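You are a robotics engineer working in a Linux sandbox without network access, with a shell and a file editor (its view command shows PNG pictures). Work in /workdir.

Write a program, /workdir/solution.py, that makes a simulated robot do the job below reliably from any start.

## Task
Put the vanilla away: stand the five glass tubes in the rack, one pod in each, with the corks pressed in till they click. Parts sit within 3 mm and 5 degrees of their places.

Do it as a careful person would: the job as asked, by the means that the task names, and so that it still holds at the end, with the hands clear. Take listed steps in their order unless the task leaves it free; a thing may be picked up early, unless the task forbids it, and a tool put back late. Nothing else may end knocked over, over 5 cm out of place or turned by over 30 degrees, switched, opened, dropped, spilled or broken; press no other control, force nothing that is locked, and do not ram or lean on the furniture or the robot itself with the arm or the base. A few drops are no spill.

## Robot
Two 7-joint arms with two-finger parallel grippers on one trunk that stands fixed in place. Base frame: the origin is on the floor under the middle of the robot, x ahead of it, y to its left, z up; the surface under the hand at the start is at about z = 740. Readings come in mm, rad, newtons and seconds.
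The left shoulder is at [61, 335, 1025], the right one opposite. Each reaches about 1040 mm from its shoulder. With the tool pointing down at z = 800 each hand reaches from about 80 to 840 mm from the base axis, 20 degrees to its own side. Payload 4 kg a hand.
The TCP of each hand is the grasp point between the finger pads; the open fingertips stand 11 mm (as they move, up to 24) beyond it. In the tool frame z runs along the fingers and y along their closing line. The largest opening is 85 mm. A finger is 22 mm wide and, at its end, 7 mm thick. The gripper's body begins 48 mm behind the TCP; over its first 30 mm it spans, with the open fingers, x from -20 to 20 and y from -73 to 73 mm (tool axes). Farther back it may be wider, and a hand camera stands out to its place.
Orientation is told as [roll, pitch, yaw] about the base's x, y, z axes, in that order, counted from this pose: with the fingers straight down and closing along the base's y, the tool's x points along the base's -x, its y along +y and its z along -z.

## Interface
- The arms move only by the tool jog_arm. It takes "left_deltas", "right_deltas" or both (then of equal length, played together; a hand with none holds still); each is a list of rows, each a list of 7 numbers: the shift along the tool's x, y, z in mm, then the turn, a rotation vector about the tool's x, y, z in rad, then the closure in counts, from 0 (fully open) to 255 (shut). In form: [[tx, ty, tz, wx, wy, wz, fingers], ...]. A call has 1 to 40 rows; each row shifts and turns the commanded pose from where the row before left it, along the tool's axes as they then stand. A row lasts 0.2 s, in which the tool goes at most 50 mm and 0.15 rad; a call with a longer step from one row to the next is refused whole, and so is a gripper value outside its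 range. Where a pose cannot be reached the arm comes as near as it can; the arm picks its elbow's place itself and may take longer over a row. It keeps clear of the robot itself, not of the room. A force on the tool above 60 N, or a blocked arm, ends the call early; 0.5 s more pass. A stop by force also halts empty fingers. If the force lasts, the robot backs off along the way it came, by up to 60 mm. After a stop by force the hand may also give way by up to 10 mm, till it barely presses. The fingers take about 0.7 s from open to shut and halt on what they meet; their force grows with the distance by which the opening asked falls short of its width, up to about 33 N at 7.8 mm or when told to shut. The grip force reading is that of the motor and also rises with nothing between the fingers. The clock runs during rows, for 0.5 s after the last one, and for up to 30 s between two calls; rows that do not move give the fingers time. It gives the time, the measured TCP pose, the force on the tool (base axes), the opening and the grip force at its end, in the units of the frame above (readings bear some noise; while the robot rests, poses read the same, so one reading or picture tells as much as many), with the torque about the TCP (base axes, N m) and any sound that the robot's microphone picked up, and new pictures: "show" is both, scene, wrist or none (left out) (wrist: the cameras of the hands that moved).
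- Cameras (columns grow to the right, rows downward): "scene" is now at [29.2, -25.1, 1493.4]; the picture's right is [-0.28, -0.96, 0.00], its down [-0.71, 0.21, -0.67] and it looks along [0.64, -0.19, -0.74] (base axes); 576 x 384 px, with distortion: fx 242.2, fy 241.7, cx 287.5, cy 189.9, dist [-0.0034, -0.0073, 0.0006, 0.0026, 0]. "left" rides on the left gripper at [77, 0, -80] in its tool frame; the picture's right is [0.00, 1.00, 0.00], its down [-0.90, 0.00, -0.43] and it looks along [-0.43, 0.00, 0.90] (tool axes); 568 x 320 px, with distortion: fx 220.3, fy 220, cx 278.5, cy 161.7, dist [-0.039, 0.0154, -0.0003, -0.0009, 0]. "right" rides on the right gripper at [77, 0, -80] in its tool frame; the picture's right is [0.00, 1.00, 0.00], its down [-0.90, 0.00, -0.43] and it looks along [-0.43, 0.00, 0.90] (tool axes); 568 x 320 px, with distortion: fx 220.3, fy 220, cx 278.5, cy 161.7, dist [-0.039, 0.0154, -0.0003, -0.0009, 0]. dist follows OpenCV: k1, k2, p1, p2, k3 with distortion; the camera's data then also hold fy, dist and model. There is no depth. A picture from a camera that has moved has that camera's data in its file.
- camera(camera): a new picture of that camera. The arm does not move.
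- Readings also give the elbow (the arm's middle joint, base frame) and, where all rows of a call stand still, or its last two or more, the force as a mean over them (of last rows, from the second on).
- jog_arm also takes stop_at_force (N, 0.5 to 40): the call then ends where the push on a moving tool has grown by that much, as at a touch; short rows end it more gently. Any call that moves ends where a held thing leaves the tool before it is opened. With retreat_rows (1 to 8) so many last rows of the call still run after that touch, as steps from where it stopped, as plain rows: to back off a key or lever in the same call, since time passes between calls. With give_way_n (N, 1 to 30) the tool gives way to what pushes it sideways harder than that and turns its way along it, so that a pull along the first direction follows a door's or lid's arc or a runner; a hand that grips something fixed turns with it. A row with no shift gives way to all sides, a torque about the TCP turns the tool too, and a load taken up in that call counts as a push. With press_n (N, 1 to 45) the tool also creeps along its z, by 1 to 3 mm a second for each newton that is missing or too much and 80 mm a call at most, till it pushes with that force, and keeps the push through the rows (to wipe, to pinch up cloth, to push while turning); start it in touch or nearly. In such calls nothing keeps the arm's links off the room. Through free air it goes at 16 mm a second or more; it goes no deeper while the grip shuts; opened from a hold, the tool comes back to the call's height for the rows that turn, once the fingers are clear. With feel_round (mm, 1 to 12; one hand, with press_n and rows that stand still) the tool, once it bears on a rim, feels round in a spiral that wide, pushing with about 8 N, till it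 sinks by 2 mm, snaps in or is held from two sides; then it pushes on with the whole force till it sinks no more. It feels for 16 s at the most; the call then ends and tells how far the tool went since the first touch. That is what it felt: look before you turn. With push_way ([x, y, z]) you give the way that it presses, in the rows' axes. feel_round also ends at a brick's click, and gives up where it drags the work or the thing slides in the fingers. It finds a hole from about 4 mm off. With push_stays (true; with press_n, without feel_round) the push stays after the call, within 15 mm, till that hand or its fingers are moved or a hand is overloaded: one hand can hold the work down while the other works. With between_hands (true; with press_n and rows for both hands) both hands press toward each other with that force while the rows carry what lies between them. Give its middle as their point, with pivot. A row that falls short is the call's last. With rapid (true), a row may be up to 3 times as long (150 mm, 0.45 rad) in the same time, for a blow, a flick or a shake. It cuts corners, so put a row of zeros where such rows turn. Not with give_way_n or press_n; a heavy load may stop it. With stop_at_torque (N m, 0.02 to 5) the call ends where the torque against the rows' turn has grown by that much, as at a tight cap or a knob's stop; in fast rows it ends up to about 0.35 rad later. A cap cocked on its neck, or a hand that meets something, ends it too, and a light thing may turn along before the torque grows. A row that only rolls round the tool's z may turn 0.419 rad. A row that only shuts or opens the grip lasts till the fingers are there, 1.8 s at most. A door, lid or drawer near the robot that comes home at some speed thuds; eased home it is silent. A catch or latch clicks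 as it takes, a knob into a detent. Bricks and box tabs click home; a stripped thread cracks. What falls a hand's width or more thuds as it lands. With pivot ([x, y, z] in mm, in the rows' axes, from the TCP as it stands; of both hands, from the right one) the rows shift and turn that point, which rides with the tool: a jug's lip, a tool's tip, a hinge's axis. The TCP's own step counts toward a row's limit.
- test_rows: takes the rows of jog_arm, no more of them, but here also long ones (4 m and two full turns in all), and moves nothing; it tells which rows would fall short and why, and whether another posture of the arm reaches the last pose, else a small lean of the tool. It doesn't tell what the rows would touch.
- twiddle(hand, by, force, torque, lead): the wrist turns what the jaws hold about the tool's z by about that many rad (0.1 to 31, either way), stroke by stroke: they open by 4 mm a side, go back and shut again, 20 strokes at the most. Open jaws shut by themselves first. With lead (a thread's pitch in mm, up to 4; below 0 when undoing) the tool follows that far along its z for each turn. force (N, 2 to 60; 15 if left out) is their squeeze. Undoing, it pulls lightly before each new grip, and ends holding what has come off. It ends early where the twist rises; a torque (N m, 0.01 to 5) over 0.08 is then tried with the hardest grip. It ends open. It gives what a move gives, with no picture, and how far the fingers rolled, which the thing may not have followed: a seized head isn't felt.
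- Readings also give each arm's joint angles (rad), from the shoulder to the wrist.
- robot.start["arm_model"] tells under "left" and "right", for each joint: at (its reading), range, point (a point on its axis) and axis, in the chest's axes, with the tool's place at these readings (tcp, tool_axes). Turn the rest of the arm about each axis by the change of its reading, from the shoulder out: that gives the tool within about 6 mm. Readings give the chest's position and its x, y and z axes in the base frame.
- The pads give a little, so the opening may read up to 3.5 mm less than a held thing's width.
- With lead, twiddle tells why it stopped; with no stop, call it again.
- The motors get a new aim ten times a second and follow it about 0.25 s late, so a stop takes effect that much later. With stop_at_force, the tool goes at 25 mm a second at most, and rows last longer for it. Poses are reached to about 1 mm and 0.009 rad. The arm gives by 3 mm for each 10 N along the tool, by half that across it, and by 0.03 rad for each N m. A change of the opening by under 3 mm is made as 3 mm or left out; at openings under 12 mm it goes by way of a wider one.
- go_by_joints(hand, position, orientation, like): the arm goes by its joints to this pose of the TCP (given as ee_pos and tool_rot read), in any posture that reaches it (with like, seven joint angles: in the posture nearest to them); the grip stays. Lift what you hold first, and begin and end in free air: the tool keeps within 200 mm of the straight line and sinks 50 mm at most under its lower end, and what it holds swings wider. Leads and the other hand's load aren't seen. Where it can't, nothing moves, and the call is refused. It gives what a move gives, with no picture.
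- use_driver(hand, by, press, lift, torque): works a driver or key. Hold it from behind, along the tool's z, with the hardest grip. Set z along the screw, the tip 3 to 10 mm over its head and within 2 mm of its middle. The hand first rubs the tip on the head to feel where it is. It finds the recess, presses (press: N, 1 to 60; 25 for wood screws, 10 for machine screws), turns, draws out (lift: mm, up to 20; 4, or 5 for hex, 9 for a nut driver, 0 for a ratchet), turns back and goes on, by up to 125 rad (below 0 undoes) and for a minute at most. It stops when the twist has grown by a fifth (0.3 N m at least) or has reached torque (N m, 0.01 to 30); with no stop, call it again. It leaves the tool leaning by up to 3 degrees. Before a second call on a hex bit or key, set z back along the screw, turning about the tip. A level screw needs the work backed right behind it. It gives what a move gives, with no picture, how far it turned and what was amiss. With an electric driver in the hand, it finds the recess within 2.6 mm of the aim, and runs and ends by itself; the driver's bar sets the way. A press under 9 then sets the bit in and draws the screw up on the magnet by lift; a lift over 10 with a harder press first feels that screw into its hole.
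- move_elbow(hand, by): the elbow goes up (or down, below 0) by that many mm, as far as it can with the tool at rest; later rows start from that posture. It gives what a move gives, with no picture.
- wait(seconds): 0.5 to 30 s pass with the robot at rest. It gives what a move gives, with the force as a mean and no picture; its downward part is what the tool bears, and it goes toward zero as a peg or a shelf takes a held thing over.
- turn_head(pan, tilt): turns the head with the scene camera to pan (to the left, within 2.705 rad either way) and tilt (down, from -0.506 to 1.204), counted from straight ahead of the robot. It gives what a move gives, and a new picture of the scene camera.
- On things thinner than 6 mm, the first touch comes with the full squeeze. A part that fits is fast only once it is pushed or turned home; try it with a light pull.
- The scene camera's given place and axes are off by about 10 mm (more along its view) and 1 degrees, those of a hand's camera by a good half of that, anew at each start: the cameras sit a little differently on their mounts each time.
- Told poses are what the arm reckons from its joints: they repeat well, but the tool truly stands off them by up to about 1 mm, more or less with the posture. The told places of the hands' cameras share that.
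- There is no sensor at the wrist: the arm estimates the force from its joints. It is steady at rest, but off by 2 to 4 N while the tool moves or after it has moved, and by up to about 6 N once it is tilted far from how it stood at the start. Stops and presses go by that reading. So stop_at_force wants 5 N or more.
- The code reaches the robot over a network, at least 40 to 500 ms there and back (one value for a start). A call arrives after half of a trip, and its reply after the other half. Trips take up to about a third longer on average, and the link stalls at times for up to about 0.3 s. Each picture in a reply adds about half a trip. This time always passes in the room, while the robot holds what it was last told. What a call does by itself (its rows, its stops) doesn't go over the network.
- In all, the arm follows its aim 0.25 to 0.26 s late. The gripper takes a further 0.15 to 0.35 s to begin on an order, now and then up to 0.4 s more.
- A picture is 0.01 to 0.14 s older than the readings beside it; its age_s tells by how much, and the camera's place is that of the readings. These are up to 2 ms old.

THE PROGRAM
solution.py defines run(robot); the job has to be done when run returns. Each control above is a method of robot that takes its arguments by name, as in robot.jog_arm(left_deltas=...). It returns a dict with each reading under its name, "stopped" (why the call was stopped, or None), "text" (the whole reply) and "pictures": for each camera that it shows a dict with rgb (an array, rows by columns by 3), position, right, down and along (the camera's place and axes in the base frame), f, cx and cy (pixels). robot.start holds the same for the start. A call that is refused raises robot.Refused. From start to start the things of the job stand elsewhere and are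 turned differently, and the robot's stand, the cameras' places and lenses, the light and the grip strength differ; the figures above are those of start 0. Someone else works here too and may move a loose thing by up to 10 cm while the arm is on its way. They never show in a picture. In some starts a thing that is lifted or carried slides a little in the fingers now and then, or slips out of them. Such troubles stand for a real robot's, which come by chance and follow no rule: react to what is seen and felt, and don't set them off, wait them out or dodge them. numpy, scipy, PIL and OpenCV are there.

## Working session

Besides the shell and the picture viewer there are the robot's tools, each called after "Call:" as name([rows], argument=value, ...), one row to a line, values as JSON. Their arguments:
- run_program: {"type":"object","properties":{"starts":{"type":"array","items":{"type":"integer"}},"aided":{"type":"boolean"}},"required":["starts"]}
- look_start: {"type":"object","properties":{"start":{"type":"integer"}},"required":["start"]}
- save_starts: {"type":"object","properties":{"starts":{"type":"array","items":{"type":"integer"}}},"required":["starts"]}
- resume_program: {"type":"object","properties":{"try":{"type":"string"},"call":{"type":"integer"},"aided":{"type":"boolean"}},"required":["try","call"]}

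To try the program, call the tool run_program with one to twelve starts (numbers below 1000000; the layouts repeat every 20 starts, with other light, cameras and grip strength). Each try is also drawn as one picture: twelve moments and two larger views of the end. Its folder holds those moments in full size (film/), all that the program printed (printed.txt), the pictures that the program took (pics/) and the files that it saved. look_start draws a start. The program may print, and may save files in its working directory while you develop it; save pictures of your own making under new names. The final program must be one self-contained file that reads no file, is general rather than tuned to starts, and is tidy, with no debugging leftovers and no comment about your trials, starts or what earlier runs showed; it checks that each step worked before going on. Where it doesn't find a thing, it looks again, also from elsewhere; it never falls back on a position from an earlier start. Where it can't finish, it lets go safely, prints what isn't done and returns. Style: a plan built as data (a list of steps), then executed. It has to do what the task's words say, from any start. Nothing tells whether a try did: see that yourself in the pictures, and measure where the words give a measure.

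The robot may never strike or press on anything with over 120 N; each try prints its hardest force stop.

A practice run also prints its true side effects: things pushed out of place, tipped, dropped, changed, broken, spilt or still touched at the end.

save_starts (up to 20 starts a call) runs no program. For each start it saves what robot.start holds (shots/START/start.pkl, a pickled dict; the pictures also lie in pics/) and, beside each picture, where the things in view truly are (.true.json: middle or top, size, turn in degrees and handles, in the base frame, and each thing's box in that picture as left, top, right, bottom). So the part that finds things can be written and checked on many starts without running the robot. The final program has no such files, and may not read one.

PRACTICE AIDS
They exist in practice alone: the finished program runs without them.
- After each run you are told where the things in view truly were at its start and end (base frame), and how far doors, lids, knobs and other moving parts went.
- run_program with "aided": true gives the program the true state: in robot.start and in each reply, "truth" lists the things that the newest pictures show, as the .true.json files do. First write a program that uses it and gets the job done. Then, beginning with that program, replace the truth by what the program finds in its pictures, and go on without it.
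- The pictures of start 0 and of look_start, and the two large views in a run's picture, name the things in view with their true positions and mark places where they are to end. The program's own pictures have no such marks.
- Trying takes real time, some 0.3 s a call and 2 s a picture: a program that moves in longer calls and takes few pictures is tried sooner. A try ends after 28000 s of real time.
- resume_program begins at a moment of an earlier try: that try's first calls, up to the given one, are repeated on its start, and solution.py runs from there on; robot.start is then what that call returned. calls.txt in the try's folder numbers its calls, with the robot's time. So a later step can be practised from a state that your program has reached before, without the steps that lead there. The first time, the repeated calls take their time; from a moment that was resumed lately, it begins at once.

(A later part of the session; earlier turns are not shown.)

View /workdir/out/a.png

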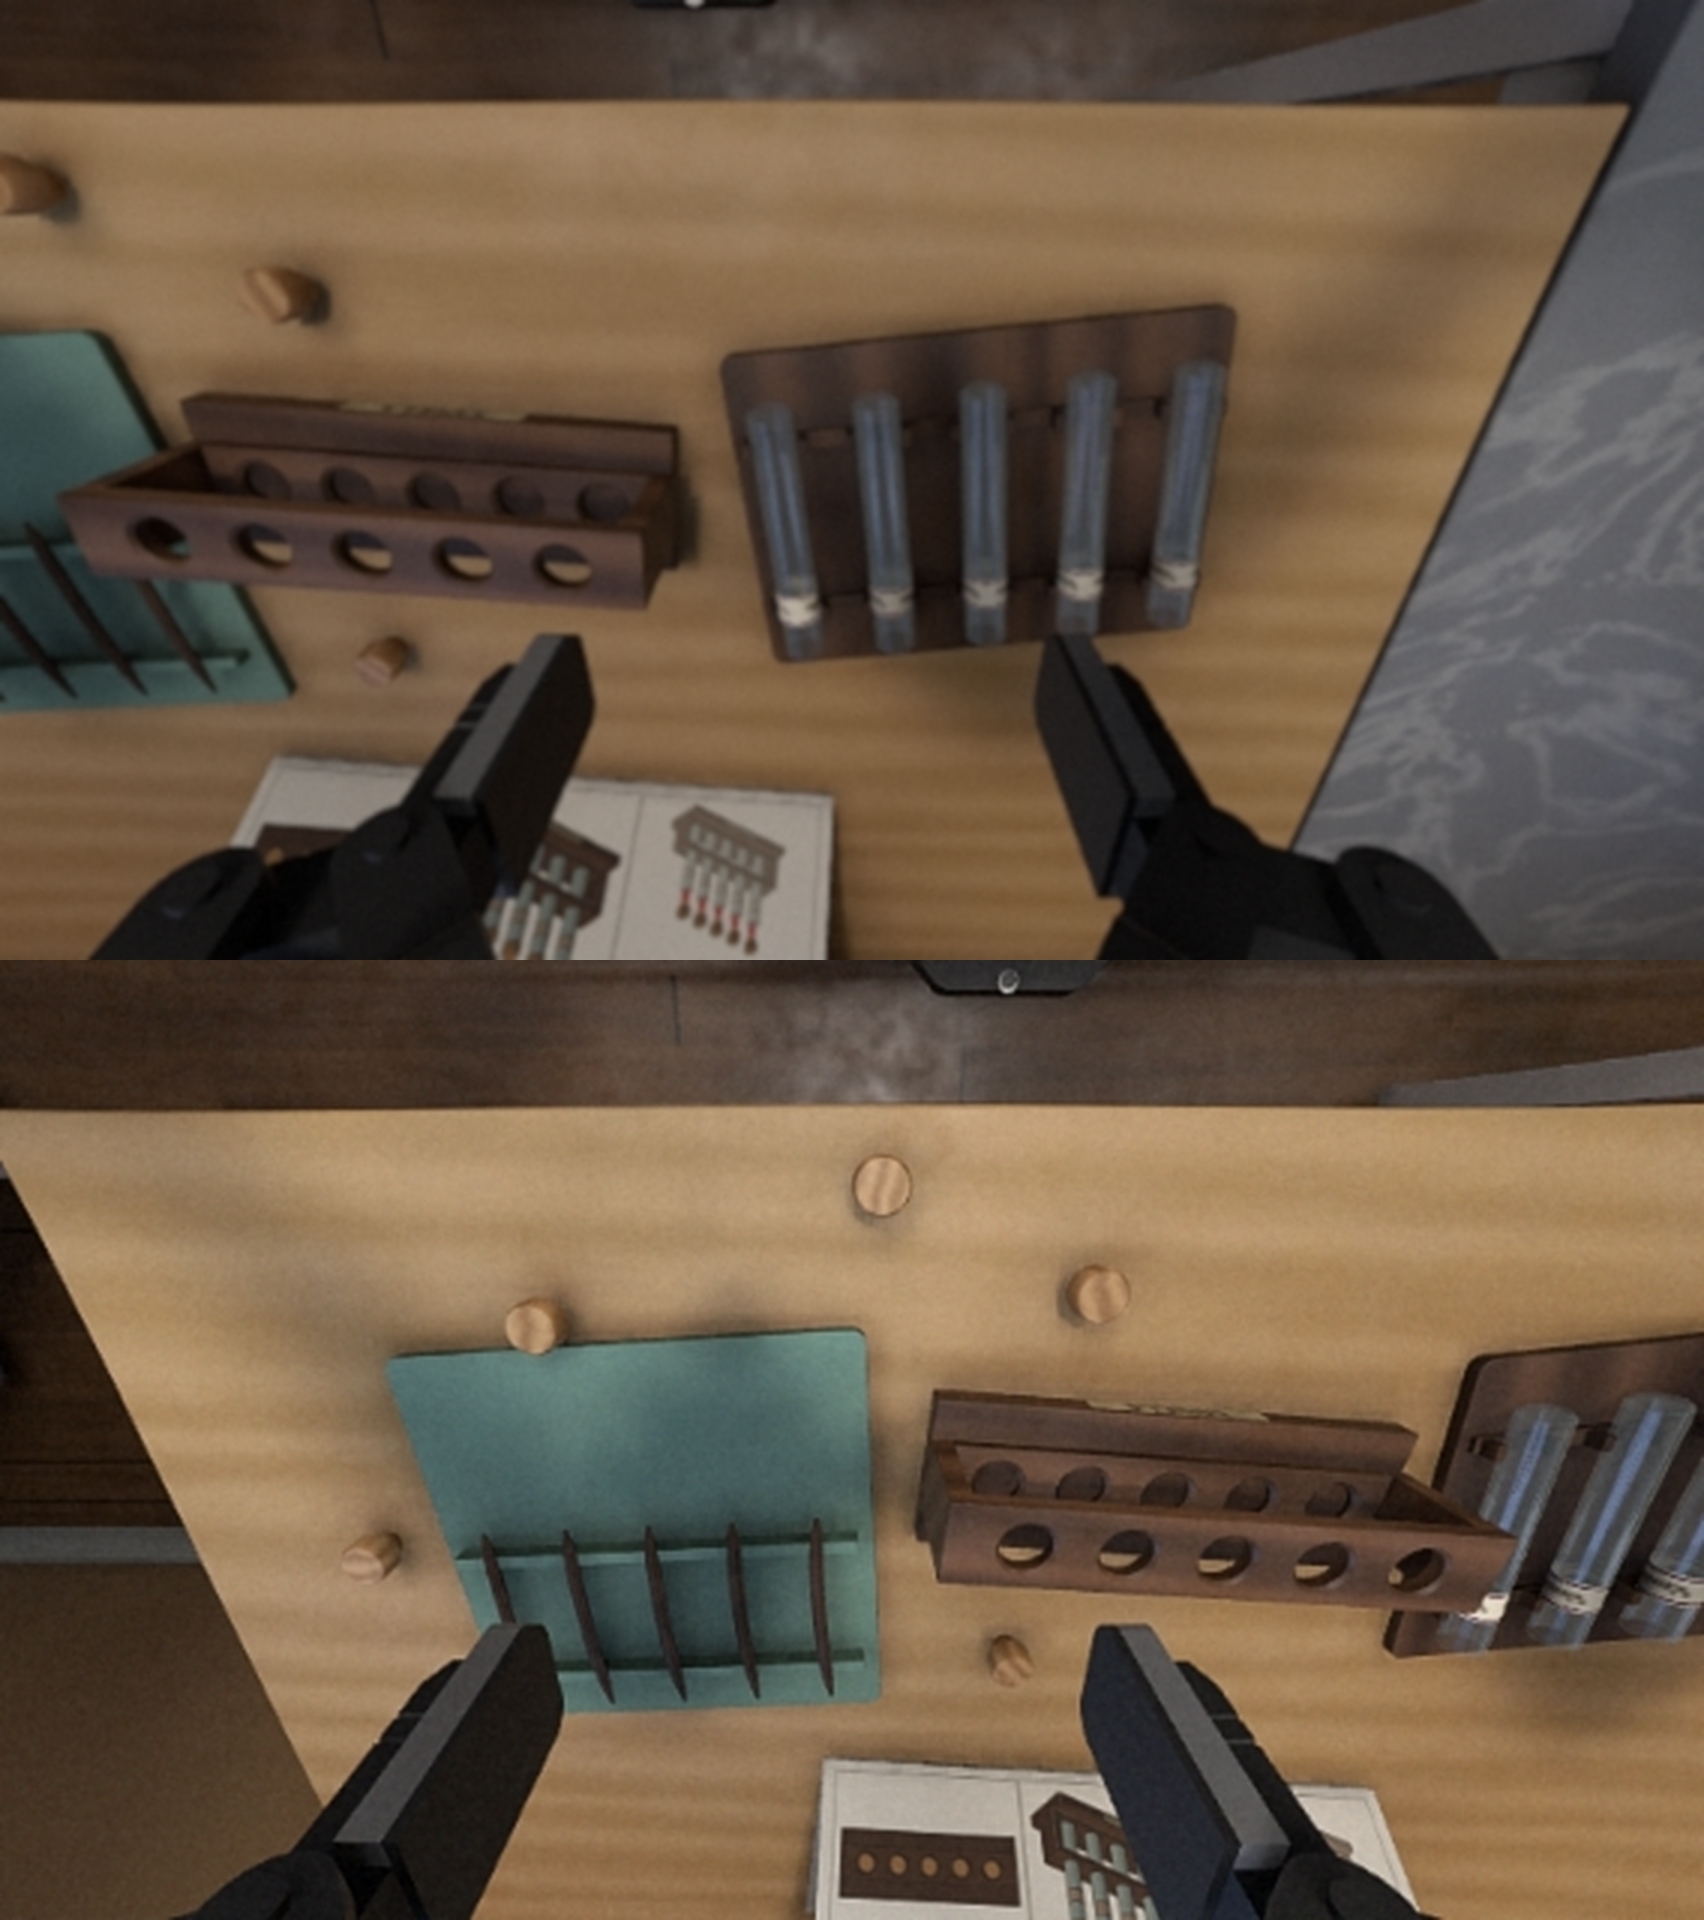

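Call:
look_start(start=0)

```text
time_s: 0.0
left_ee_pos: [442.3, 124.6, 1086.4]
left_tool_rot: [0.0, 0.002, 0.0]
left_wrist_force: [0.0, 0.0, 0.0]
left_ft_torque: [0.0, 0.0, 0.0]
left_width: 85.1
left_grasp_force: 0.0
left_joint angles: [0.124, 0.342, -0.538, 1.363, 0.173, 1.484, 2.491]
left_elbow: [197.0, 319.0, 1421.9]
right_ee_pos: [476.5, -262.2, 1064.4]
right_tool_rot: [0.0, -0.002, 0.0]
right_wrist_force: [0.0, 0.0, 0.0]
right_ft_torque: [0.0, 0.0, 0.0]
right_width: 85.1
right_grasp_force: 0.0
right_joint angles: [-0.62, 0.599, -1.367, 1.454, 0.585, 1.553, 2.424]
right_elbow: [243.0, -473.1, 1376.2]
chest position: [-0.1, -0.2, 1024.9]
chest axes: [[1.0, 0.0004, 0.0], [-0.0004, 1.0, 0.0], [0.0, 0.0, 1.0]]
head pan, tilt: [-0.288, 0.84]
pictures: runs/002_start0/pics/000_scene.png, runs/002_start0/pics/000_right.png, runs/002_start0/pics/000_left.png
```

```bash
cd /workdir; cat > tools/base.py <<'E'
import math, pickle
import numpy as np
import cv2
from scipy.spatial.transform import Rotation as Rot

R0 = np.diag([-1.0, 1.0, -1.0])
def rot(roll=0, pitch=0, yaw=0):
    return Rot.from_euler('xyz', [roll, pitch, yaw], degrees=True).as_matrix() @ R0
def pose(rep, hand):
    return np.array(rep[hand + '_ee_pos'], float), Rot.from_euler('xyz', rep[hand + '_tool_rot']).as_matrix() @ R0
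def rows_to(p0, Ra, p1, Rb, grip, step=45, turn=0.14):
    rv = Rot.from_matrix(Ra.T @ Rb).as_rotvec()
    n = max(1, int(math.ceil(max(np.linalg.norm(p1 - p0) / step, np.linalg.norm(rv) / turn))))
    rows = []
    for i in range(n):
        Ri = Ra @ Rot.from_rotvec(rv * i / n).as_matrix()
        rows.append([*(Ri.T @ (p1 - p0) / n), *(rv / n), grip])
    return [[float(v) for v in r] for r in rows]
class Bot:
    def __init__(s, robot):
        s.r = robot; s.rep = robot.start; s.grip = {'left': 0, 'right': 0}; s.n = 0
    def go(s, hand, p, R, grip=None, show=None, step=45, **kw):
        if grip is not None: s.grip[hand] = grip
        p0, Ra = pose(s.rep, hand)
        rows = rows_to(p0, Ra, np.array(p, float), R, s.grip[hand], step)
        if show: kw['show'] = show
        s.rep = s.r.jog_arm(**{hand + '_deltas': rows}, **kw)
        q, Q = pose(s.rep, hand)
        print(hand, 'want', np.round(p, 1), 'got', q, 'rot err %.3f' % np.linalg.norm(Rot.from_matrix(R.T @ Q).as_rotvec()), s.rep['stopped'], 't', s.rep['time_s'], 'w', s.rep[hand + '_width'], 'F', s.rep[hand + '_wrist_force'], s.rep[hand+'_joint angles'])
        return s.rep
    def snap(s, cam, name):
        rep = s.r.camera(camera=cam)
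        pickle.dump(rep, open(f'{name}.pkl', 'wb'))
        return rep
E
cat tools/base.py > solution.py; cat >> solution.py <<'E'
def run(robot):
    b = Bot(robot)
    T = robot.start['truth']
    print(T)
    print(dir(robot))
    T = T['things'] if isinstance(T, dict) else T
    rack = [t for t in T if t['name'] == 'tube rack'][0]['centre']
    tubes = sorted([t['centre'] for t in T if t['name'] == 'glass tube'], key=lambda c: c[1])
    pods = sorted([t['centre'] for t in T if 'pod' in t['name']], key=lambda c: c[1])
    corks = sorted([t['centre'] for t in T if 'cork' in t['name']], key=lambda c: c[1])
    r = b.go('left', [tubes[2][0], tubes[2][1], 900], rot()); print(r['text']); print(r.keys()); r = b.snap('left', 'tubes_hi'); print(r['text']); print(r.keys())
    b.go('left', [tubes[2][0]+20, tubes[2][1], 810], rot()); b.snap('left', 'tubes_lo')
    b.go('left', [tubes[2][0]+90, tubes[2][1], 810], rot()); b.snap('left', 'tubes_lo2')
    b.go('left', [tubes[2][0]-20, tubes[2][1], 810], rot()); b.snap('left', 'tubes_lo3')
    b.go('right', [pods[2][0], pods[2][1], 900], rot()); b.snap('right', 'pods_hi')
    b.go('right', [pods[2][0], pods[2][1], 800], rot()); b.snap('right', 'pods_lo')
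    b.go('right', [pods[2][0], pods[2][1], 900], rot())
    b.go('right', [corks[1][0], corks[1][1], 900], rot())
    b.go('right', [corks[1][0], corks[1][1], 800], rot()); b.snap('right', 'cork_lo')
    b.go('right', [corks[1][0]-10, corks[1][1], 800], rot(pitch=-45)); b.snap('right', 'cork_side')
    b.go('right', [500, -300, 950], rot())
    b.go('right', [rack[0], rack[1], 950], rot()); b.snap('right', 'rack_hi')
    b.go('right', [rack[0]+40, rack[1], 870], rot()); b.snap('right', 'rack_lo')
    b.go('right', [rack[0]-70, rack[1], 880], rot(pitch=-50)); b.snap('right', 'rack_side')
    b.go('right', [rack[0]+100, rack[1], 1000], rot(pitch=-50)); b.snap('right', 'card')
    b.snap('scene', 'scene1')
    b.go('right', [rack[0]+140, rack[1]+30, 960], rot(pitch=-50)); b.snap('right', 'card2')
E
```

```text
(no output)
```

Call:
run_program(starts=[0], aided=true)

```text
start 0: the program ran to its end; ended at 30 s after 30 calls; force stops 0; side effects: none; picture: runs/003_start0/film.png
truly, at the start (base frame, mm): tube rack middle [603.0, -55.0, 784.0], turned -84.0 degrees; glass tube middle [656.0, 382.0, 766.0], turned -97.0 degrees; whole vanilla pod middle [652.0, -252.0, 764.0], turned -91.0 degrees; glass tube middle [649.0, 326.0, 766.0], turned -97.0 degrees; whole vanilla pod middle [651.0, -300.0, 764.0], turned -91.0 degrees; glass tube middle [642.0, 271.0, 766.0], turned -97.0 degrees; whole vanilla pod middle [651.0, -348.0, 764.0], turned -91.0 degrees; glass tube middle [634.0, 215.0, 766.0], turned -97.0 degrees; whole vanilla pod middle [651.0, -396.0, 764.0], turned -91.0 degrees; glass tube middle [627.0, 160.0, 766.0], turned -97.0 degrees; whole vanilla pod middle [650.0, -444.0, 764.0], turned -91.0 degrees; cork stopper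 middle [472.0, -213.0, 753.0], turned -22.0 degrees; cork stopper middle [427.0, -360.0, 753.0], turned 18.0 degrees; cork stopper middle [653.0, -523.0, 753.0], turned 52.0 degrees; cork stopper middle [482.0, -162.0, 753.0], turned -1.0 degrees; cork stopper middle [448.0, -276.0, 753.0], turned 121.0 degrees
truly, at the end (base frame, mm): tube rack middle [603.0, -55.0, 784.0], turned -84.0 degrees; glass tube middle [656.0, 382.0, 766.0], turned -97.0 degrees; whole vanilla pod middle [652.0, -252.0, 764.0], turned -91.0 degrees; glass tube middle [649.0, 326.0, 766.0], turned -97.0 degrees; whole vanilla pod middle [651.0, -300.0, 764.0], turned -91.0 degrees; glass tube middle [642.0, 271.0, 766.0], turned -97.0 degrees; whole vanilla pod middle [651.0, -348.0, 764.0], turned -91.0 degrees; glass tube middle [634.0, 215.0, 766.0], turned -97.0 degrees; whole vanilla pod middle [651.0, -396.0, 764.0], turned -91.0 degrees; glass tube middle [627.0, 160.0, 766.0], turned -97.0 degrees; whole vanilla pod middle [650.0, -444.0, 764.0], turned -91.0 degrees; cork stopper middle [472.0, -213.0, 753.0], turned -22.0 degrees; cork stopper middle [427.0, -360.0, 753.0], turned 18.0 degrees; cork stopper middle [653.0, -523.0, 753.0], turned 52.0 degrees; cork stopper middle [482.0, -162.0, 753.0], turned -1.0 degrees; cork stopper middle [448.0, -276.0, 753.0], turned 121.0 degrees
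 position', 'chest axes', 'head pan, tilt', 'truth', 'pictures'])
taken
dict_keys(['stopped', 'text', 'taken', 'truth', 'pictures'])
left want [662. 271. 810.] got [662.  270.9 809.4] rot err 0.002 None t 4.8 w 85.1 F [0.4, -0.3, 0.0] [-0.091, 0.963, -0.401, 1.175, 0.374, 1.075, 2.81]
left want [732. 271. 810.] got [732.1 271.4 809.9] rot err 0.005 None t 5.9 w 85.1 F [-0.6, -0.5, 0.4] [-0.038, 1.141, -0.398, 0.756, 0.374, 1.3, 2.901]
left want [622. 271. 810.] got [622.6 271.3 808.6] rot err 0.007 None t 7.9 w 85.1 F [1.9, -0.6, -0.5] [-0.136, 0.892, -0.452, 1.367, 0.426, 0.972, 2.733]
right want [ 651. -348.  900.] got [ 650.6 -348.2  899.6] rot err 0.002 None t 10.0 w 85.1 F [-0.6, 0.2, 1.6] [-0.461, 1.028, -1.091, 1.127, 0.873, 1.435, 2.66]
right want [ 651. -348.  800.] got [ 651.3 -347.3  799.9] rot err 0.000 None t 11.2 w 85.1 F [-0.5, -0.3, 2.6] [-0.464, 1.15, -1.03, 1.236, 0.965, 1.257, 2.588]
right want [ 651. -348.  900.] got [ 650.4 -348.   900.7] rot err 0.004 None t 12.5 w 85.1 F [-0.6, -0.8, 2.2] [-0.466, 1.03, -1.103, 1.131, 0.881, 1.436, 2.655]
right want [ 427. -360.  900.] got [ 427.6 -360.6  900.8] rot err 0.003 None t 14.8 w 85.1 F [0.1, -0.1, 1.9] [-0.915, 0.721, -1.306, 1.953, 0.789, 1.117, 2.414]
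right want [ 427. -360.  800.] got [ 427.1 -360.3  799.7] rot err 0.003 None t 16.8 w 85.1 F [-1.0, 0.6, 2.0] [-0.784, 0.871, -1.089, 2.072, 1.044, 0.902, 2.218]
right want [ 417. -360.  800.] got [ 420.9 -360.   800.2] rot err 0.335 None t 18.9 w 85.1 F [-0.6, -0.6, 2.4] [-0.878, 0.855, -1.105, 2.532, 2.08, 0.784, 1.251]
right want [ 500 -300  950] got [ 500.5 -299.6  949.6] rot err 0.007 None t 21.3 w 85.1 F [0.9, 0.4, -0.1] [-0.635, 0.721, -1.206, 1.639, 0.691, 1.283, 2.445]
right want [603. -55. 950.] got [603.5 -55.1 948. ] rot err 0.006 None t 23.2 w 85.1 F [0.7, -0.8, 2.3] [0.117, 0.979, -1.005, 0.948, 0.784, 1.538, 2.265]
right want [643. -55. 870.] got [643.5 -55.5 870.4] rot err 0.007 None t 24.5 w 85.1 F [0.7, -0.2, 2.0] [0.14, 1.115, -0.948, 0.88, 0.831, 1.449, 2.318]
right want [533. -55. 880.] got [533.1 -55.9 880.6] rot err 0.005 None t 27.0 w 85.1 F [-0.3, -0.5, 3.6] [0.384, 0.731, -0.668, 2.119, 1.916, 1.051, 0.675]
right want [ 703.  -55. 1000.] got [702.9 -54.4 999.6] rot err 0.009 None t 28.7 w 85.1 F [0.1, -0.2, 3.6] [0.185, 0.688, -0.677, 1.567, 1.538, 0.815, 1.484]
right want [743. -25. 960.] got [743.  -24.3 960.4] rot err 0.007 None t 30.1 w 85.1 F [-1.6, 0.7, 4.0] [0.262, 0.829, -0.623, 1.428, 1.597, 0.819, 1.459]
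```

```bash
cd /workdir; ls runs/003_start0 runs/003_start0/*/ | head -80; head -c 4500 runs/003_start0/printed.txt | tail -c 2500; cat runs/003_start0/calls.txt | head -5
cat > tools/sheet.py <<'E'
import sys,pickle,numpy as np
from PIL import Image, ImageDraw
def load(f):
    if f.endswith('.pkl'):
        d=pickle.load(open(f,'rb')); return Image.fromarray(list(d['pictures'].values())[0]['rgb'])
    return Image.open(f).convert('RGB')
def sheet(out,files,cols=2,scale=1.5,crop=None):
    ims=[load(f) for f in files]
    if crop: ims=[i.crop(crop) for i in ims]
    w=int(max(i.width for i in ims)*scale); h=int(max(i.height for i in ims)*scale)
    W=Image.new('RGB',(w*cols,h*((len(ims)+cols-1)//cols)))
    for k,(im,f) in enumerate(zip(ims,files)):
        im=im.resize((int(im.width*scale),int(im.height*scale)),Image.BICUBIC)
        ImageDraw.Draw(im).text((3,3),f.split('/')[-1],fill=(255,255,0))
        W.paste(im,((k%cols)*w,(k//cols)*h))
    W.save(out)
if __name__=='__main__':
    a=sys.argv[1:]; crop=None
    if a[3].startswith('c'+'='): crop=tuple(map(int,a.pop(3)[2:].split(',')))
    sheet(a[0],a[3:],int(a[1]),float(a[2]),crop)
E
D=runs/003_start0; python3 tools/sheet.py out/a.png 2 1.6 $D/{tubes_hi,tubes_lo,tubes_lo2,tubes_lo3,pods_hi,pods_lo}.pkl;  python3 tools/sheet.py out/b.png 2 1.6 $D/{cork_lo,cork_side,rack_hi,rack_lo,rack_side,card2}.pkl
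```

```text
runs/003_start0:
calls.txt
card.pkl
card2.pkl
cork_lo.pkl
cork_side.pkl
film
film.png
pics
pods_hi.pkl
pods_lo.pkl
printed.txt
rack_hi.pkl
rack_lo.pkl
rack_side.pkl
scene1.pkl
solution.py
tubes_hi.pkl
tubes_lo.pkl
tubes_lo2.pkl
tubes_lo3.pkl

runs/003_start0/film/:
00_0s.png
01_6s.png
02_6s.png
03_11s.png
04_17s.png
05_17s.png
06_23s.png
07_23s.png
08_29s.png
09_29s.png
10_29s.png
11_30s.png

runs/003_start0/pics/:
000_left.json
000_left.png
000_right.json
000_right.png
000_scene.json
000_scene.png
002_left.json
002_left.png
004_left.json
004_left.png
007_left.json
007_left.png
009_left.json
009_left.png
011_right.json
011_right.png
014_right.json
014_right.png
019_right.json
019_right.png
021_right.json
021_right.png
025_right.json
025_right.png
027_right.json
027_right.png
029_right.json
029_right.png
032_right.json
032_right.png
033_scene.json
033_scene.png
035_right.json
035_right.png
 [740.0, 767.0]}, {'name': 'cork stopper', 'centre': [482.0, -162.0, 753.0], 'size': [27.0, 27.0, 27.0], 'yaw': -1.0, 'tilt': 0, 'foot_top_z': [740.0, 767.0]}, {'name': 'cork stopper', 'centre': [448.0, -276.0, 753.0], 'size': [27.0, 27.0, 27.0], 'yaw': 121.0, 'tilt': 0, 'foot_top_z': [740.0, 767.0]}]
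['Refused', '__class__', '__delattr__', '__dict__', '__dir__', '__doc__', '__eq__', '__firstlineno__', '__format__', '__ge__', '__getattr__', '__getattribute__', '__getstate__', '__gt__', '__hash__', '__init__', '__init_subclass__', '__le__', '__lt__', '__module__', '__ne__', '__new__', '__reduce__', '__reduce_ex__', '__repr__', '__setattr__', '__sizeof__', '__static_attributes__', '__str__', '__subclasshook__', '__weakref__', '_answer', '_n', 'start']
left want [642. 271. 900.] got [642.2 270.3 901.3] rot err 0.000 None t 2.7 w 85.1 F [1.1, -0.5, -0.9] [-0.105, 0.815, -0.429, 1.166, 0.328, 1.227, 2.827]
time_s: 2.7
left_ee_pos: [642.2, 270.3, 901.3]
left_tool_rot: [0.0, 0.0, 0.0]
left_wrist_force: [1.1, -0.5, -0.9]
left_ft_torque: [-0.06, 0.12, -0.01]
left_width: 85.1
left_grasp_force: 0.0
left_joint angles: [-0.105, 0.815, -0.429, 1.166, 0.328, 1.227, 2.827]
left_elbow: [362.2, 368.1, 1314.9]
right_ee_pos: [476.5, -262.2, 1064.4]
right_tool_rot: [0.0, 0.0, 0.0]
right_wrist_force: [0.0, -0.1, -0.3]
right_ft_torque: [0.02, -0.02, 0.02]
right_width: 85.1
right_grasp_force: 0.1
right_joint angles: [-0.62, 0.599, -1.367, 1.454, 0.585, 1.553, 2.424]
right_elbow: [243.0, -473.1, 1376.2]
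left joints allow a turn about the tool's z of: [0.524, -6.283]
chest position: [-0.1, -0.2, 1024.9]
chest axes: [[1.0, 0.0, 0.0], [0.0, 1.0, 0.0], [0.0, 0.0, 1.0]]
head pan, tilt: [-0.288, 0.84]
dict_keys(['stopped', 'text', 'time_s', 'left_ee_pos', 'left_tool_rot', 'left_wrist_force', 'left_ft_torque', 'left_width', 'left_grasp_force', 'left_joint angles', 'left_elbow', 'right_ee_pos', 'right_tool_rot', 'right_wrist_force', 'right_ft_torque', 'right_width', 'right_grasp_force', 'right_joint angles', 'right_elbow', "left joints allow a turn about the tool's z of", 'chest position', 'chest axes', 'head pan, tilt', 'truth', 'pictures'])
taken
dict_keys(['stopped', 'text', 'taken', 'truth', 'pictures'])
left want [662. 271. 810.] got [662.  270.9 809.4] rot err 0.002 None t 4.8 w 85.1 F [0.4, -0.3, 0.0] [-0.091, 0.963, -0.401, 1.175, 0.374, 1.075, 2.81]
left want [732. 271. 810.] got [732.1 271.4 809.9] rot err 0.005 None t 5.9 w 85.1 F [-0.6, -0.5, 0.4] [-0.038, 1.141, -0.398, 0.7561 2.7 s jog_arm
2 2.8 s camera
3 4.8 s jog_arm
4 4.8 s camera
5 5.9 s jog_arm
```

View /workdir/out/a.png

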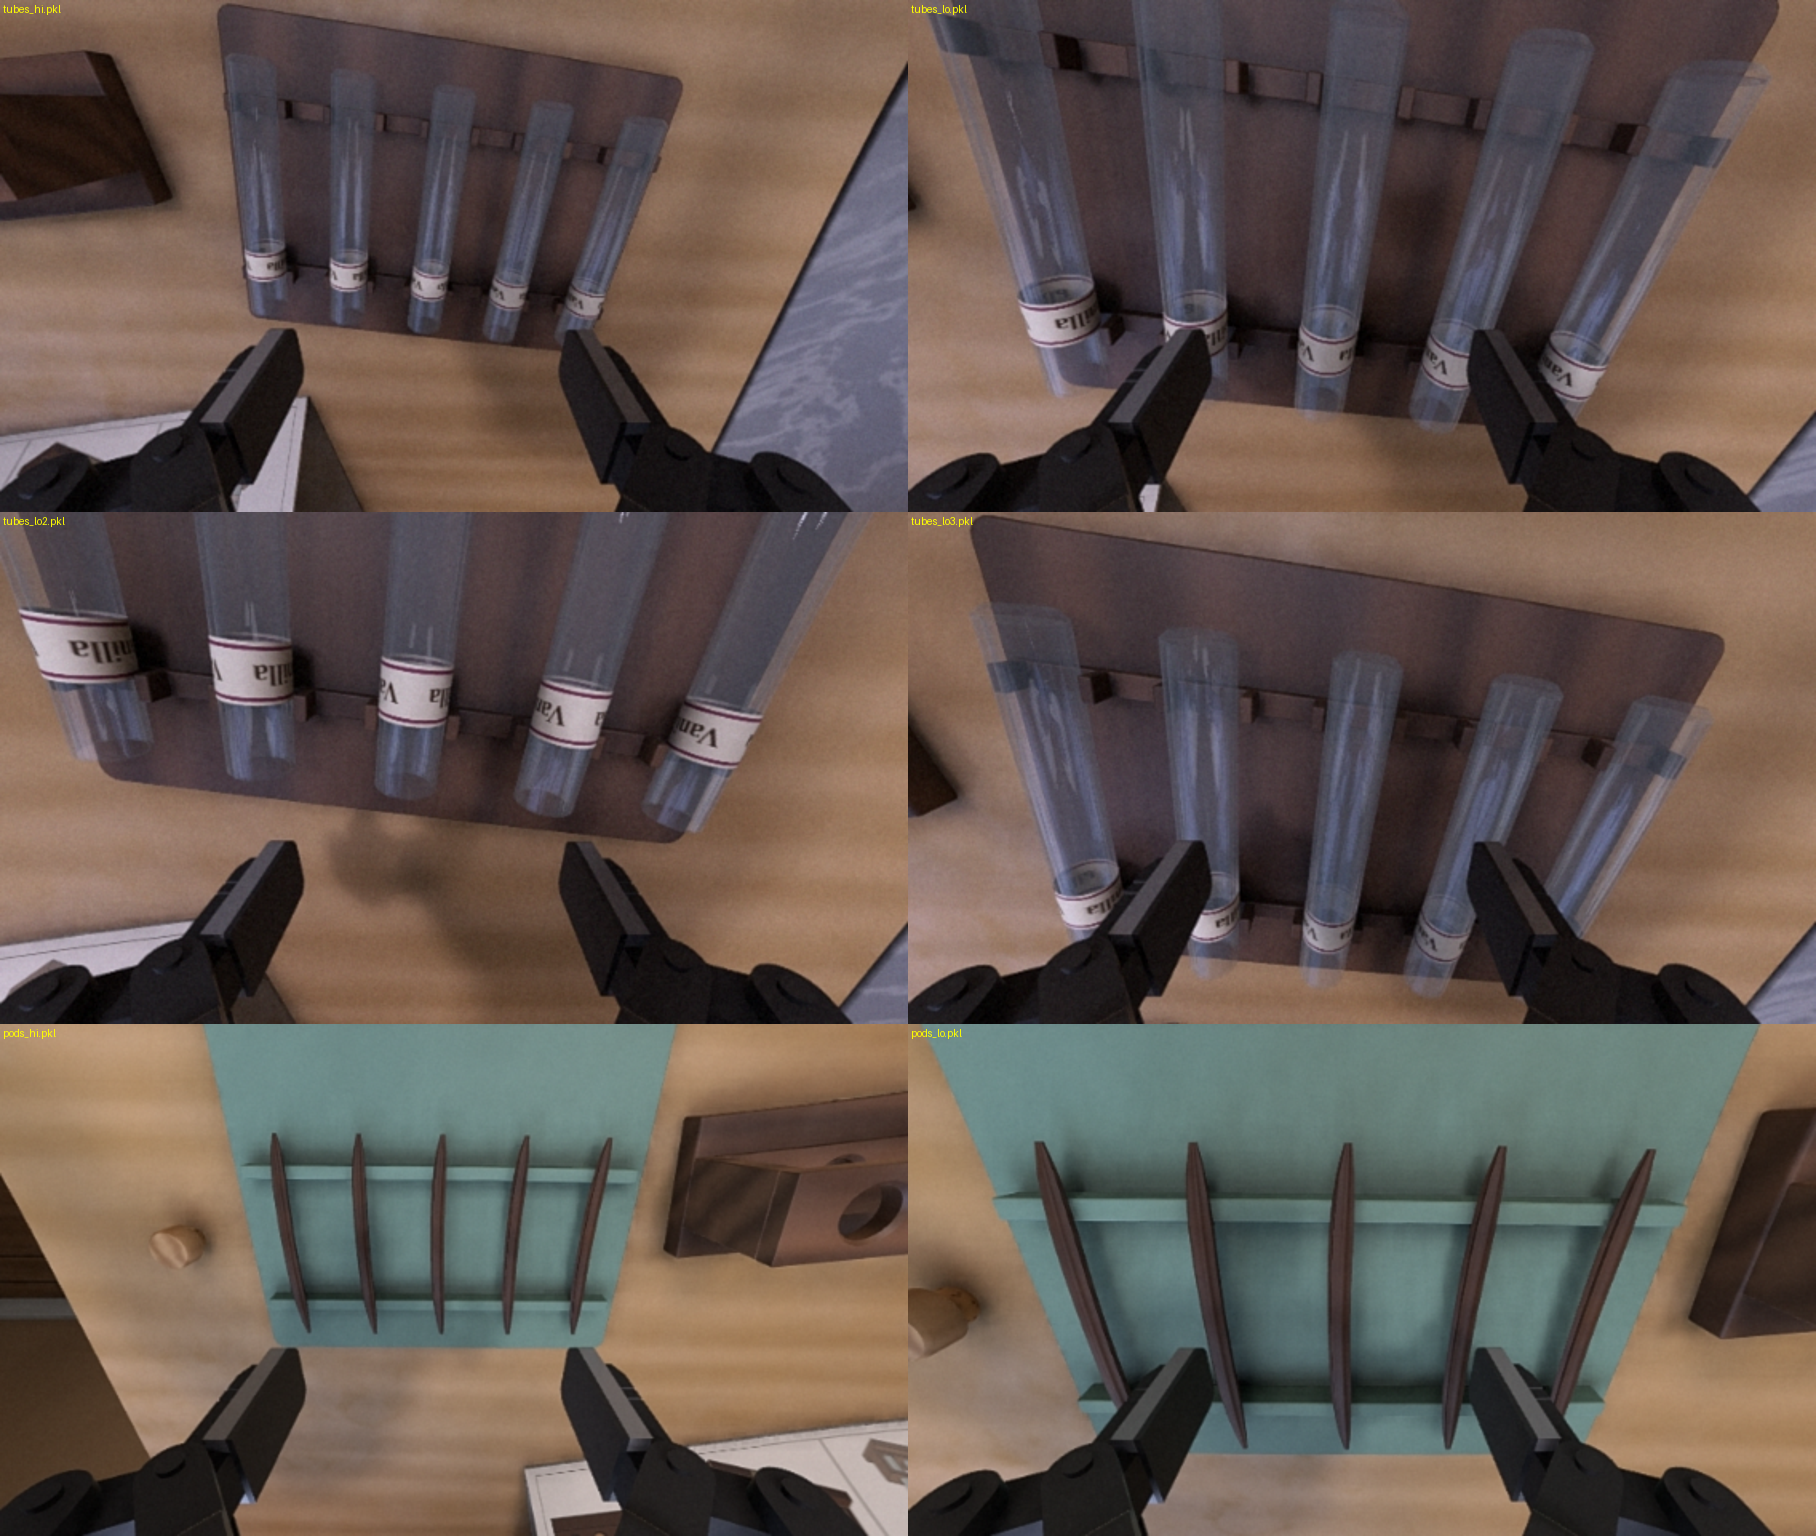

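View /workdir/out/b.png

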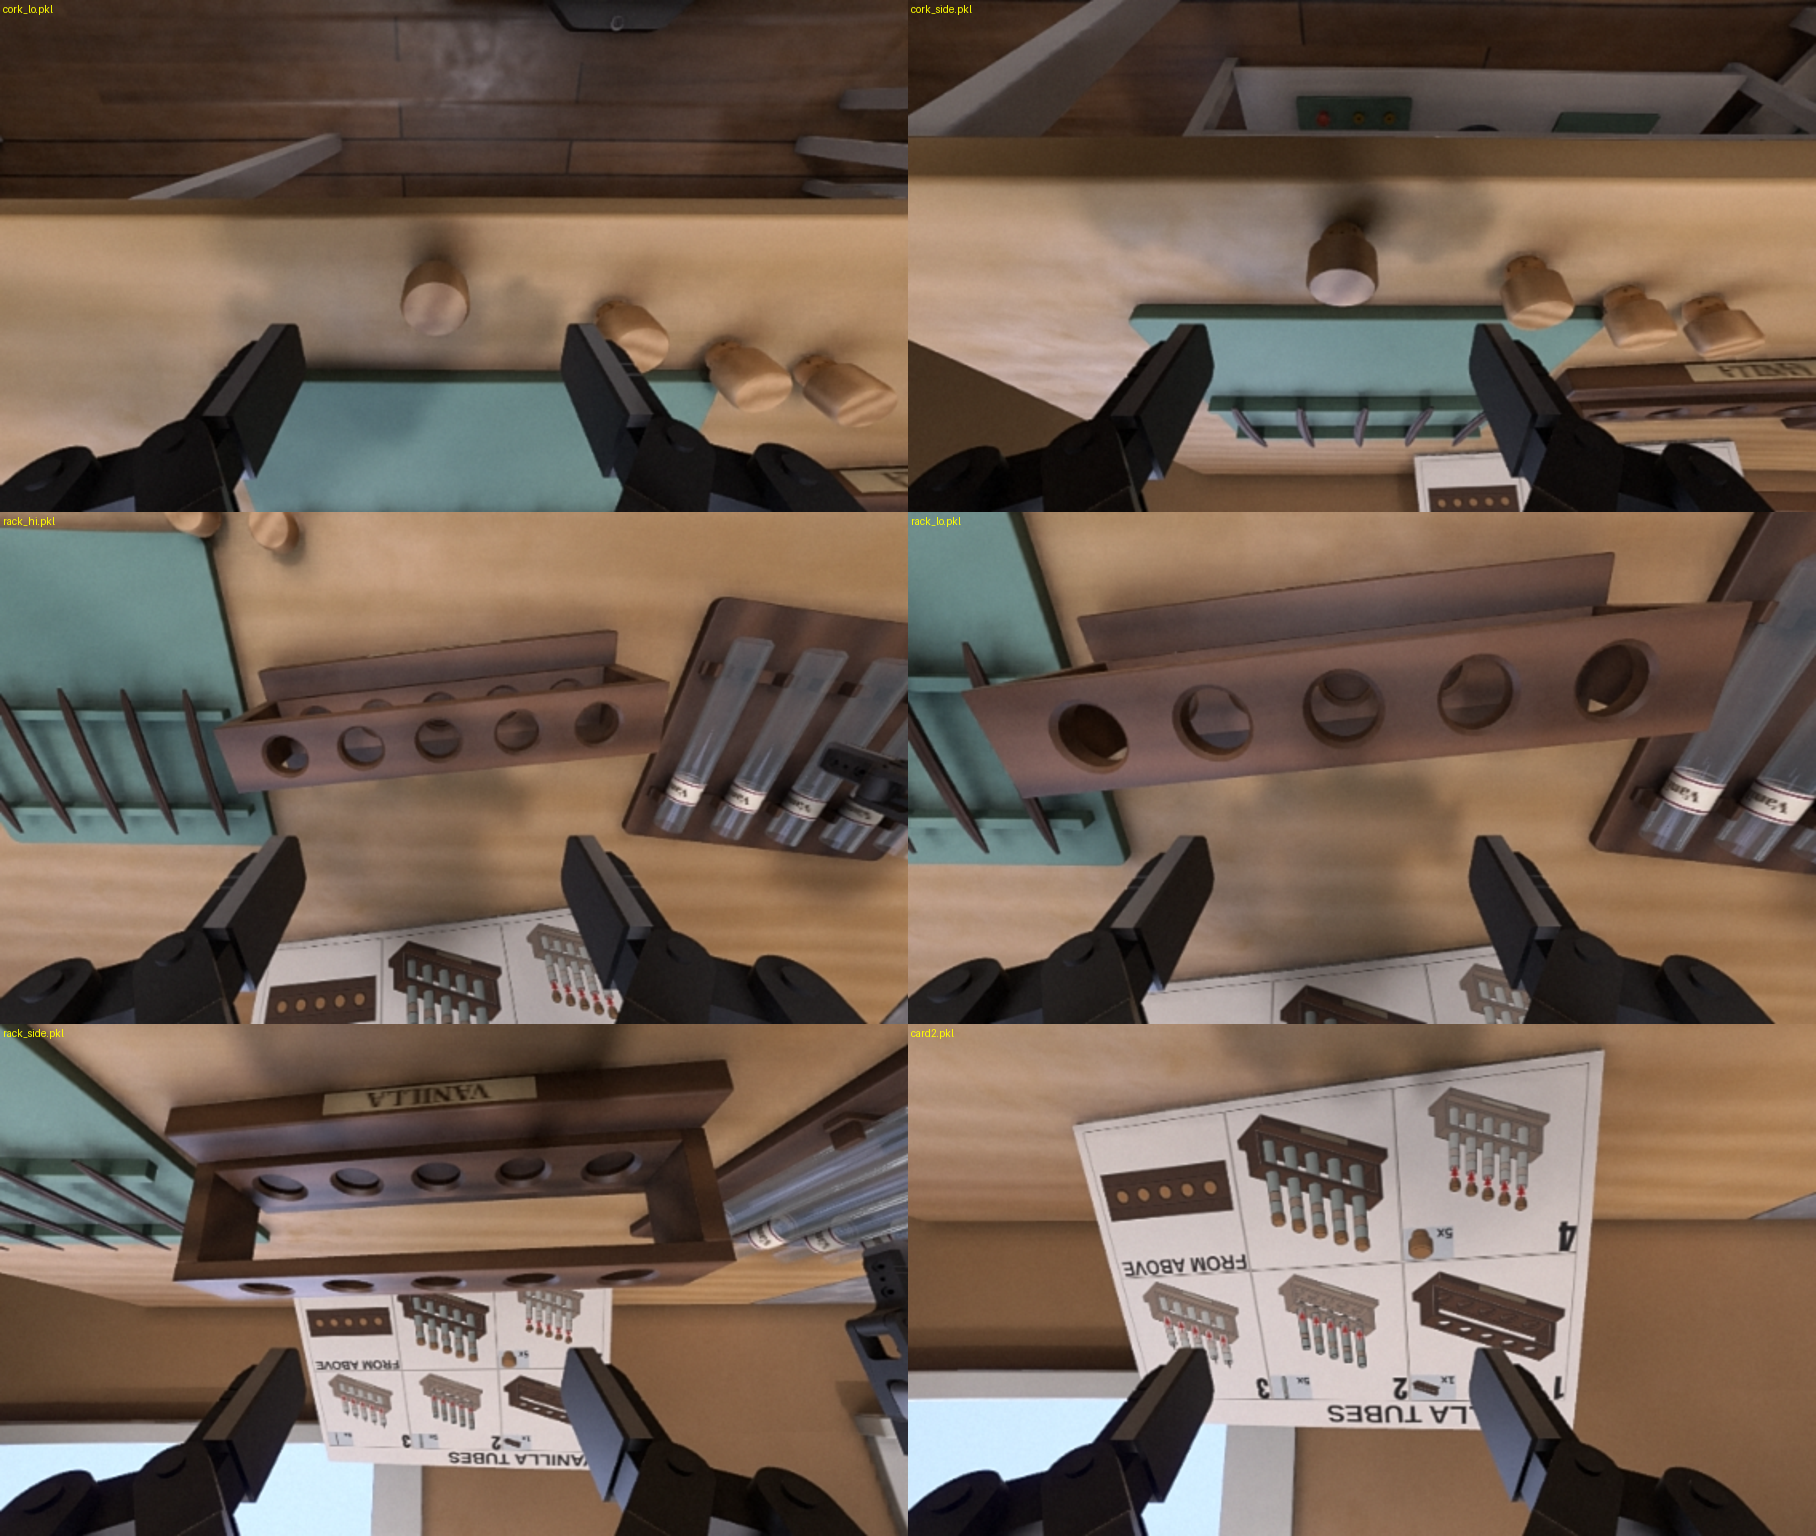

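```bash
cd /workdir; cat > tools/geo.py <<'E'
import numpy as np, cv2, pickle, json
from PIL import Image
def lp(f):
    if f.endswith('.png'):
        d=json.load(open(f[:-4]+'.json')); d['rgb']=np.array(Image.open(f).convert('RGB'))
        for k in ('position','right','down','along','dist'): d[k]=np.array(d[k],float)
        return d
    d=pickle.load(open(f,'rb')); return list(d['pictures'].values())[0]
def proj(c,P):
    P=np.asarray(P,float); d=P-c['position']
    z=d@c['along']; x=d@c['right']/z; y=d@c['down']/z
    k1,k2,p1,p2,k3=c['dist']; r=x*x+y*y; g=1+r*(k1+r*(k2+r*k3))
    return np.stack([c['cx']+c['f']*(x*g+2*p1*x*y+p2*(r+2*x*x)), c['cy']+c['fy']*(y*g+p1*(r+2*y*y)+2*p2*x*y)],-1)
def ray(c,uv):
    K=np.array([[c['f'],0,c['cx']],[0,c['fy'],c['cy']],[0,0,1]])
    n=cv2.undistortPoints(np.array(uv,float).reshape(-1,1,2),K,np.array(c['dist'])).reshape(-1,2)
    d=n[:,:1]*c['right']+n[:,1:]*c['down']+c['along']
    return d/np.linalg.norm(d,axis=1,keepdims=True)
def onz(c,uv,z):
    d=ray(c,uv); return c['position']+d*((z-c['position'][2])/d[:,2:])
def plane(c,o,u,v,ur,vr,res):
    a=np.arange(ur[0],ur[1],res); b=np.arange(vr[0],vr[1],res)
    P=np.array(o,float)+a[None,:,None]*np.array(u,float)+b[:,None,None]*np.array(v,float)
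    m=proj(c,P).astype(np.float32)
    return cv2.remap(c['rgb'],m[...,0],m[...,1],cv2.INTER_CUBIC)
def grid(im,ur,vr,res,step=10,gamma=1):
    im=np.ascontiguousarray((255*(im/255.)**gamma).astype(np.uint8))
    for u in range(int(np.ceil(ur[0]/step))*step,int(ur[1]),step):
        x=int(round((u-ur[0])/res)); im[:,x:x+1][::3]=(0,255,255); cv2.putText(im,str(u),(x+1,10),0,0.33,(255,255,0))
    for v in range(int(np.ceil(vr[0]/step))*step,int(vr[1]),step):
        y=int(round((v-vr[0])/res)); im[y:y+1,::3]=(0,255,255); cv2.putText(im,str(v),(1,y-1),0,0.33,(255,255,0))
    return im
def stack(out,ims,horizontal=False):
    if horizontal:
        W=Image.new('RGB',(sum(i.shape[1] for i in ims),max(i.shape[0] for i in ims))); x=0
        for i in ims: W.paste(Image.fromarray(i),(x,0)); x+=i.shape[1]
    else:
        W=Image.new('RGB',(max(i.shape[1] for i in ims),sum(i.shape[0] for i in ims))); y=0
        for i in ims: W.paste(Image.fromarray(i),(0,y)); y+=i.shape[0]
    W.save(out)
E
cat > tools/m1.py <<'E'
import sys; sys.path.insert(0,'tools')
from geo import *
D='runs/003_start0/'
a=np.radians(-84); u=np.array([np.cos(a),np.sin(a),0]); v=np.array([np.sin(a),-np.cos(a),0])
ims=[]
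c=lp(D+'rack_lo.pkl'); ims.append(grid(plane(c,[603,-55,828],u,v,(-145,145),(-35,35),.2),(-145,145),(-35,35),.2,gamma=.6))
c=lp(D+'rack_side.pkl'); 
ims.append(grid(plane(c,np.array([603,-55,740])+v*22,u,[0,0,-1],(-145,145),(-100,10),.2),(-145,145),(-100,10),.2,gamma=.6))
c=lp(D+'cork_side.pkl'); 
k=[]
for p in [(427,-360),(448,-276),(472,-213)]:
    d=np.array([p[0],p[1],0])-c['position']; d[2]=0; d/=np.linalg.norm(d)
    k.append(grid(plane(c,[p[0],p[1],740],[d[1],-d[0],0],[0,0,-1],(-24,24),(-42,12),.1),(-24,24),(-42,12),.1,5,gamma=.8))
ims.append(np.hstack(k))
stack('out/a.png',ims)
E
python3 tools/m1.py
```

```text
(no output)
```

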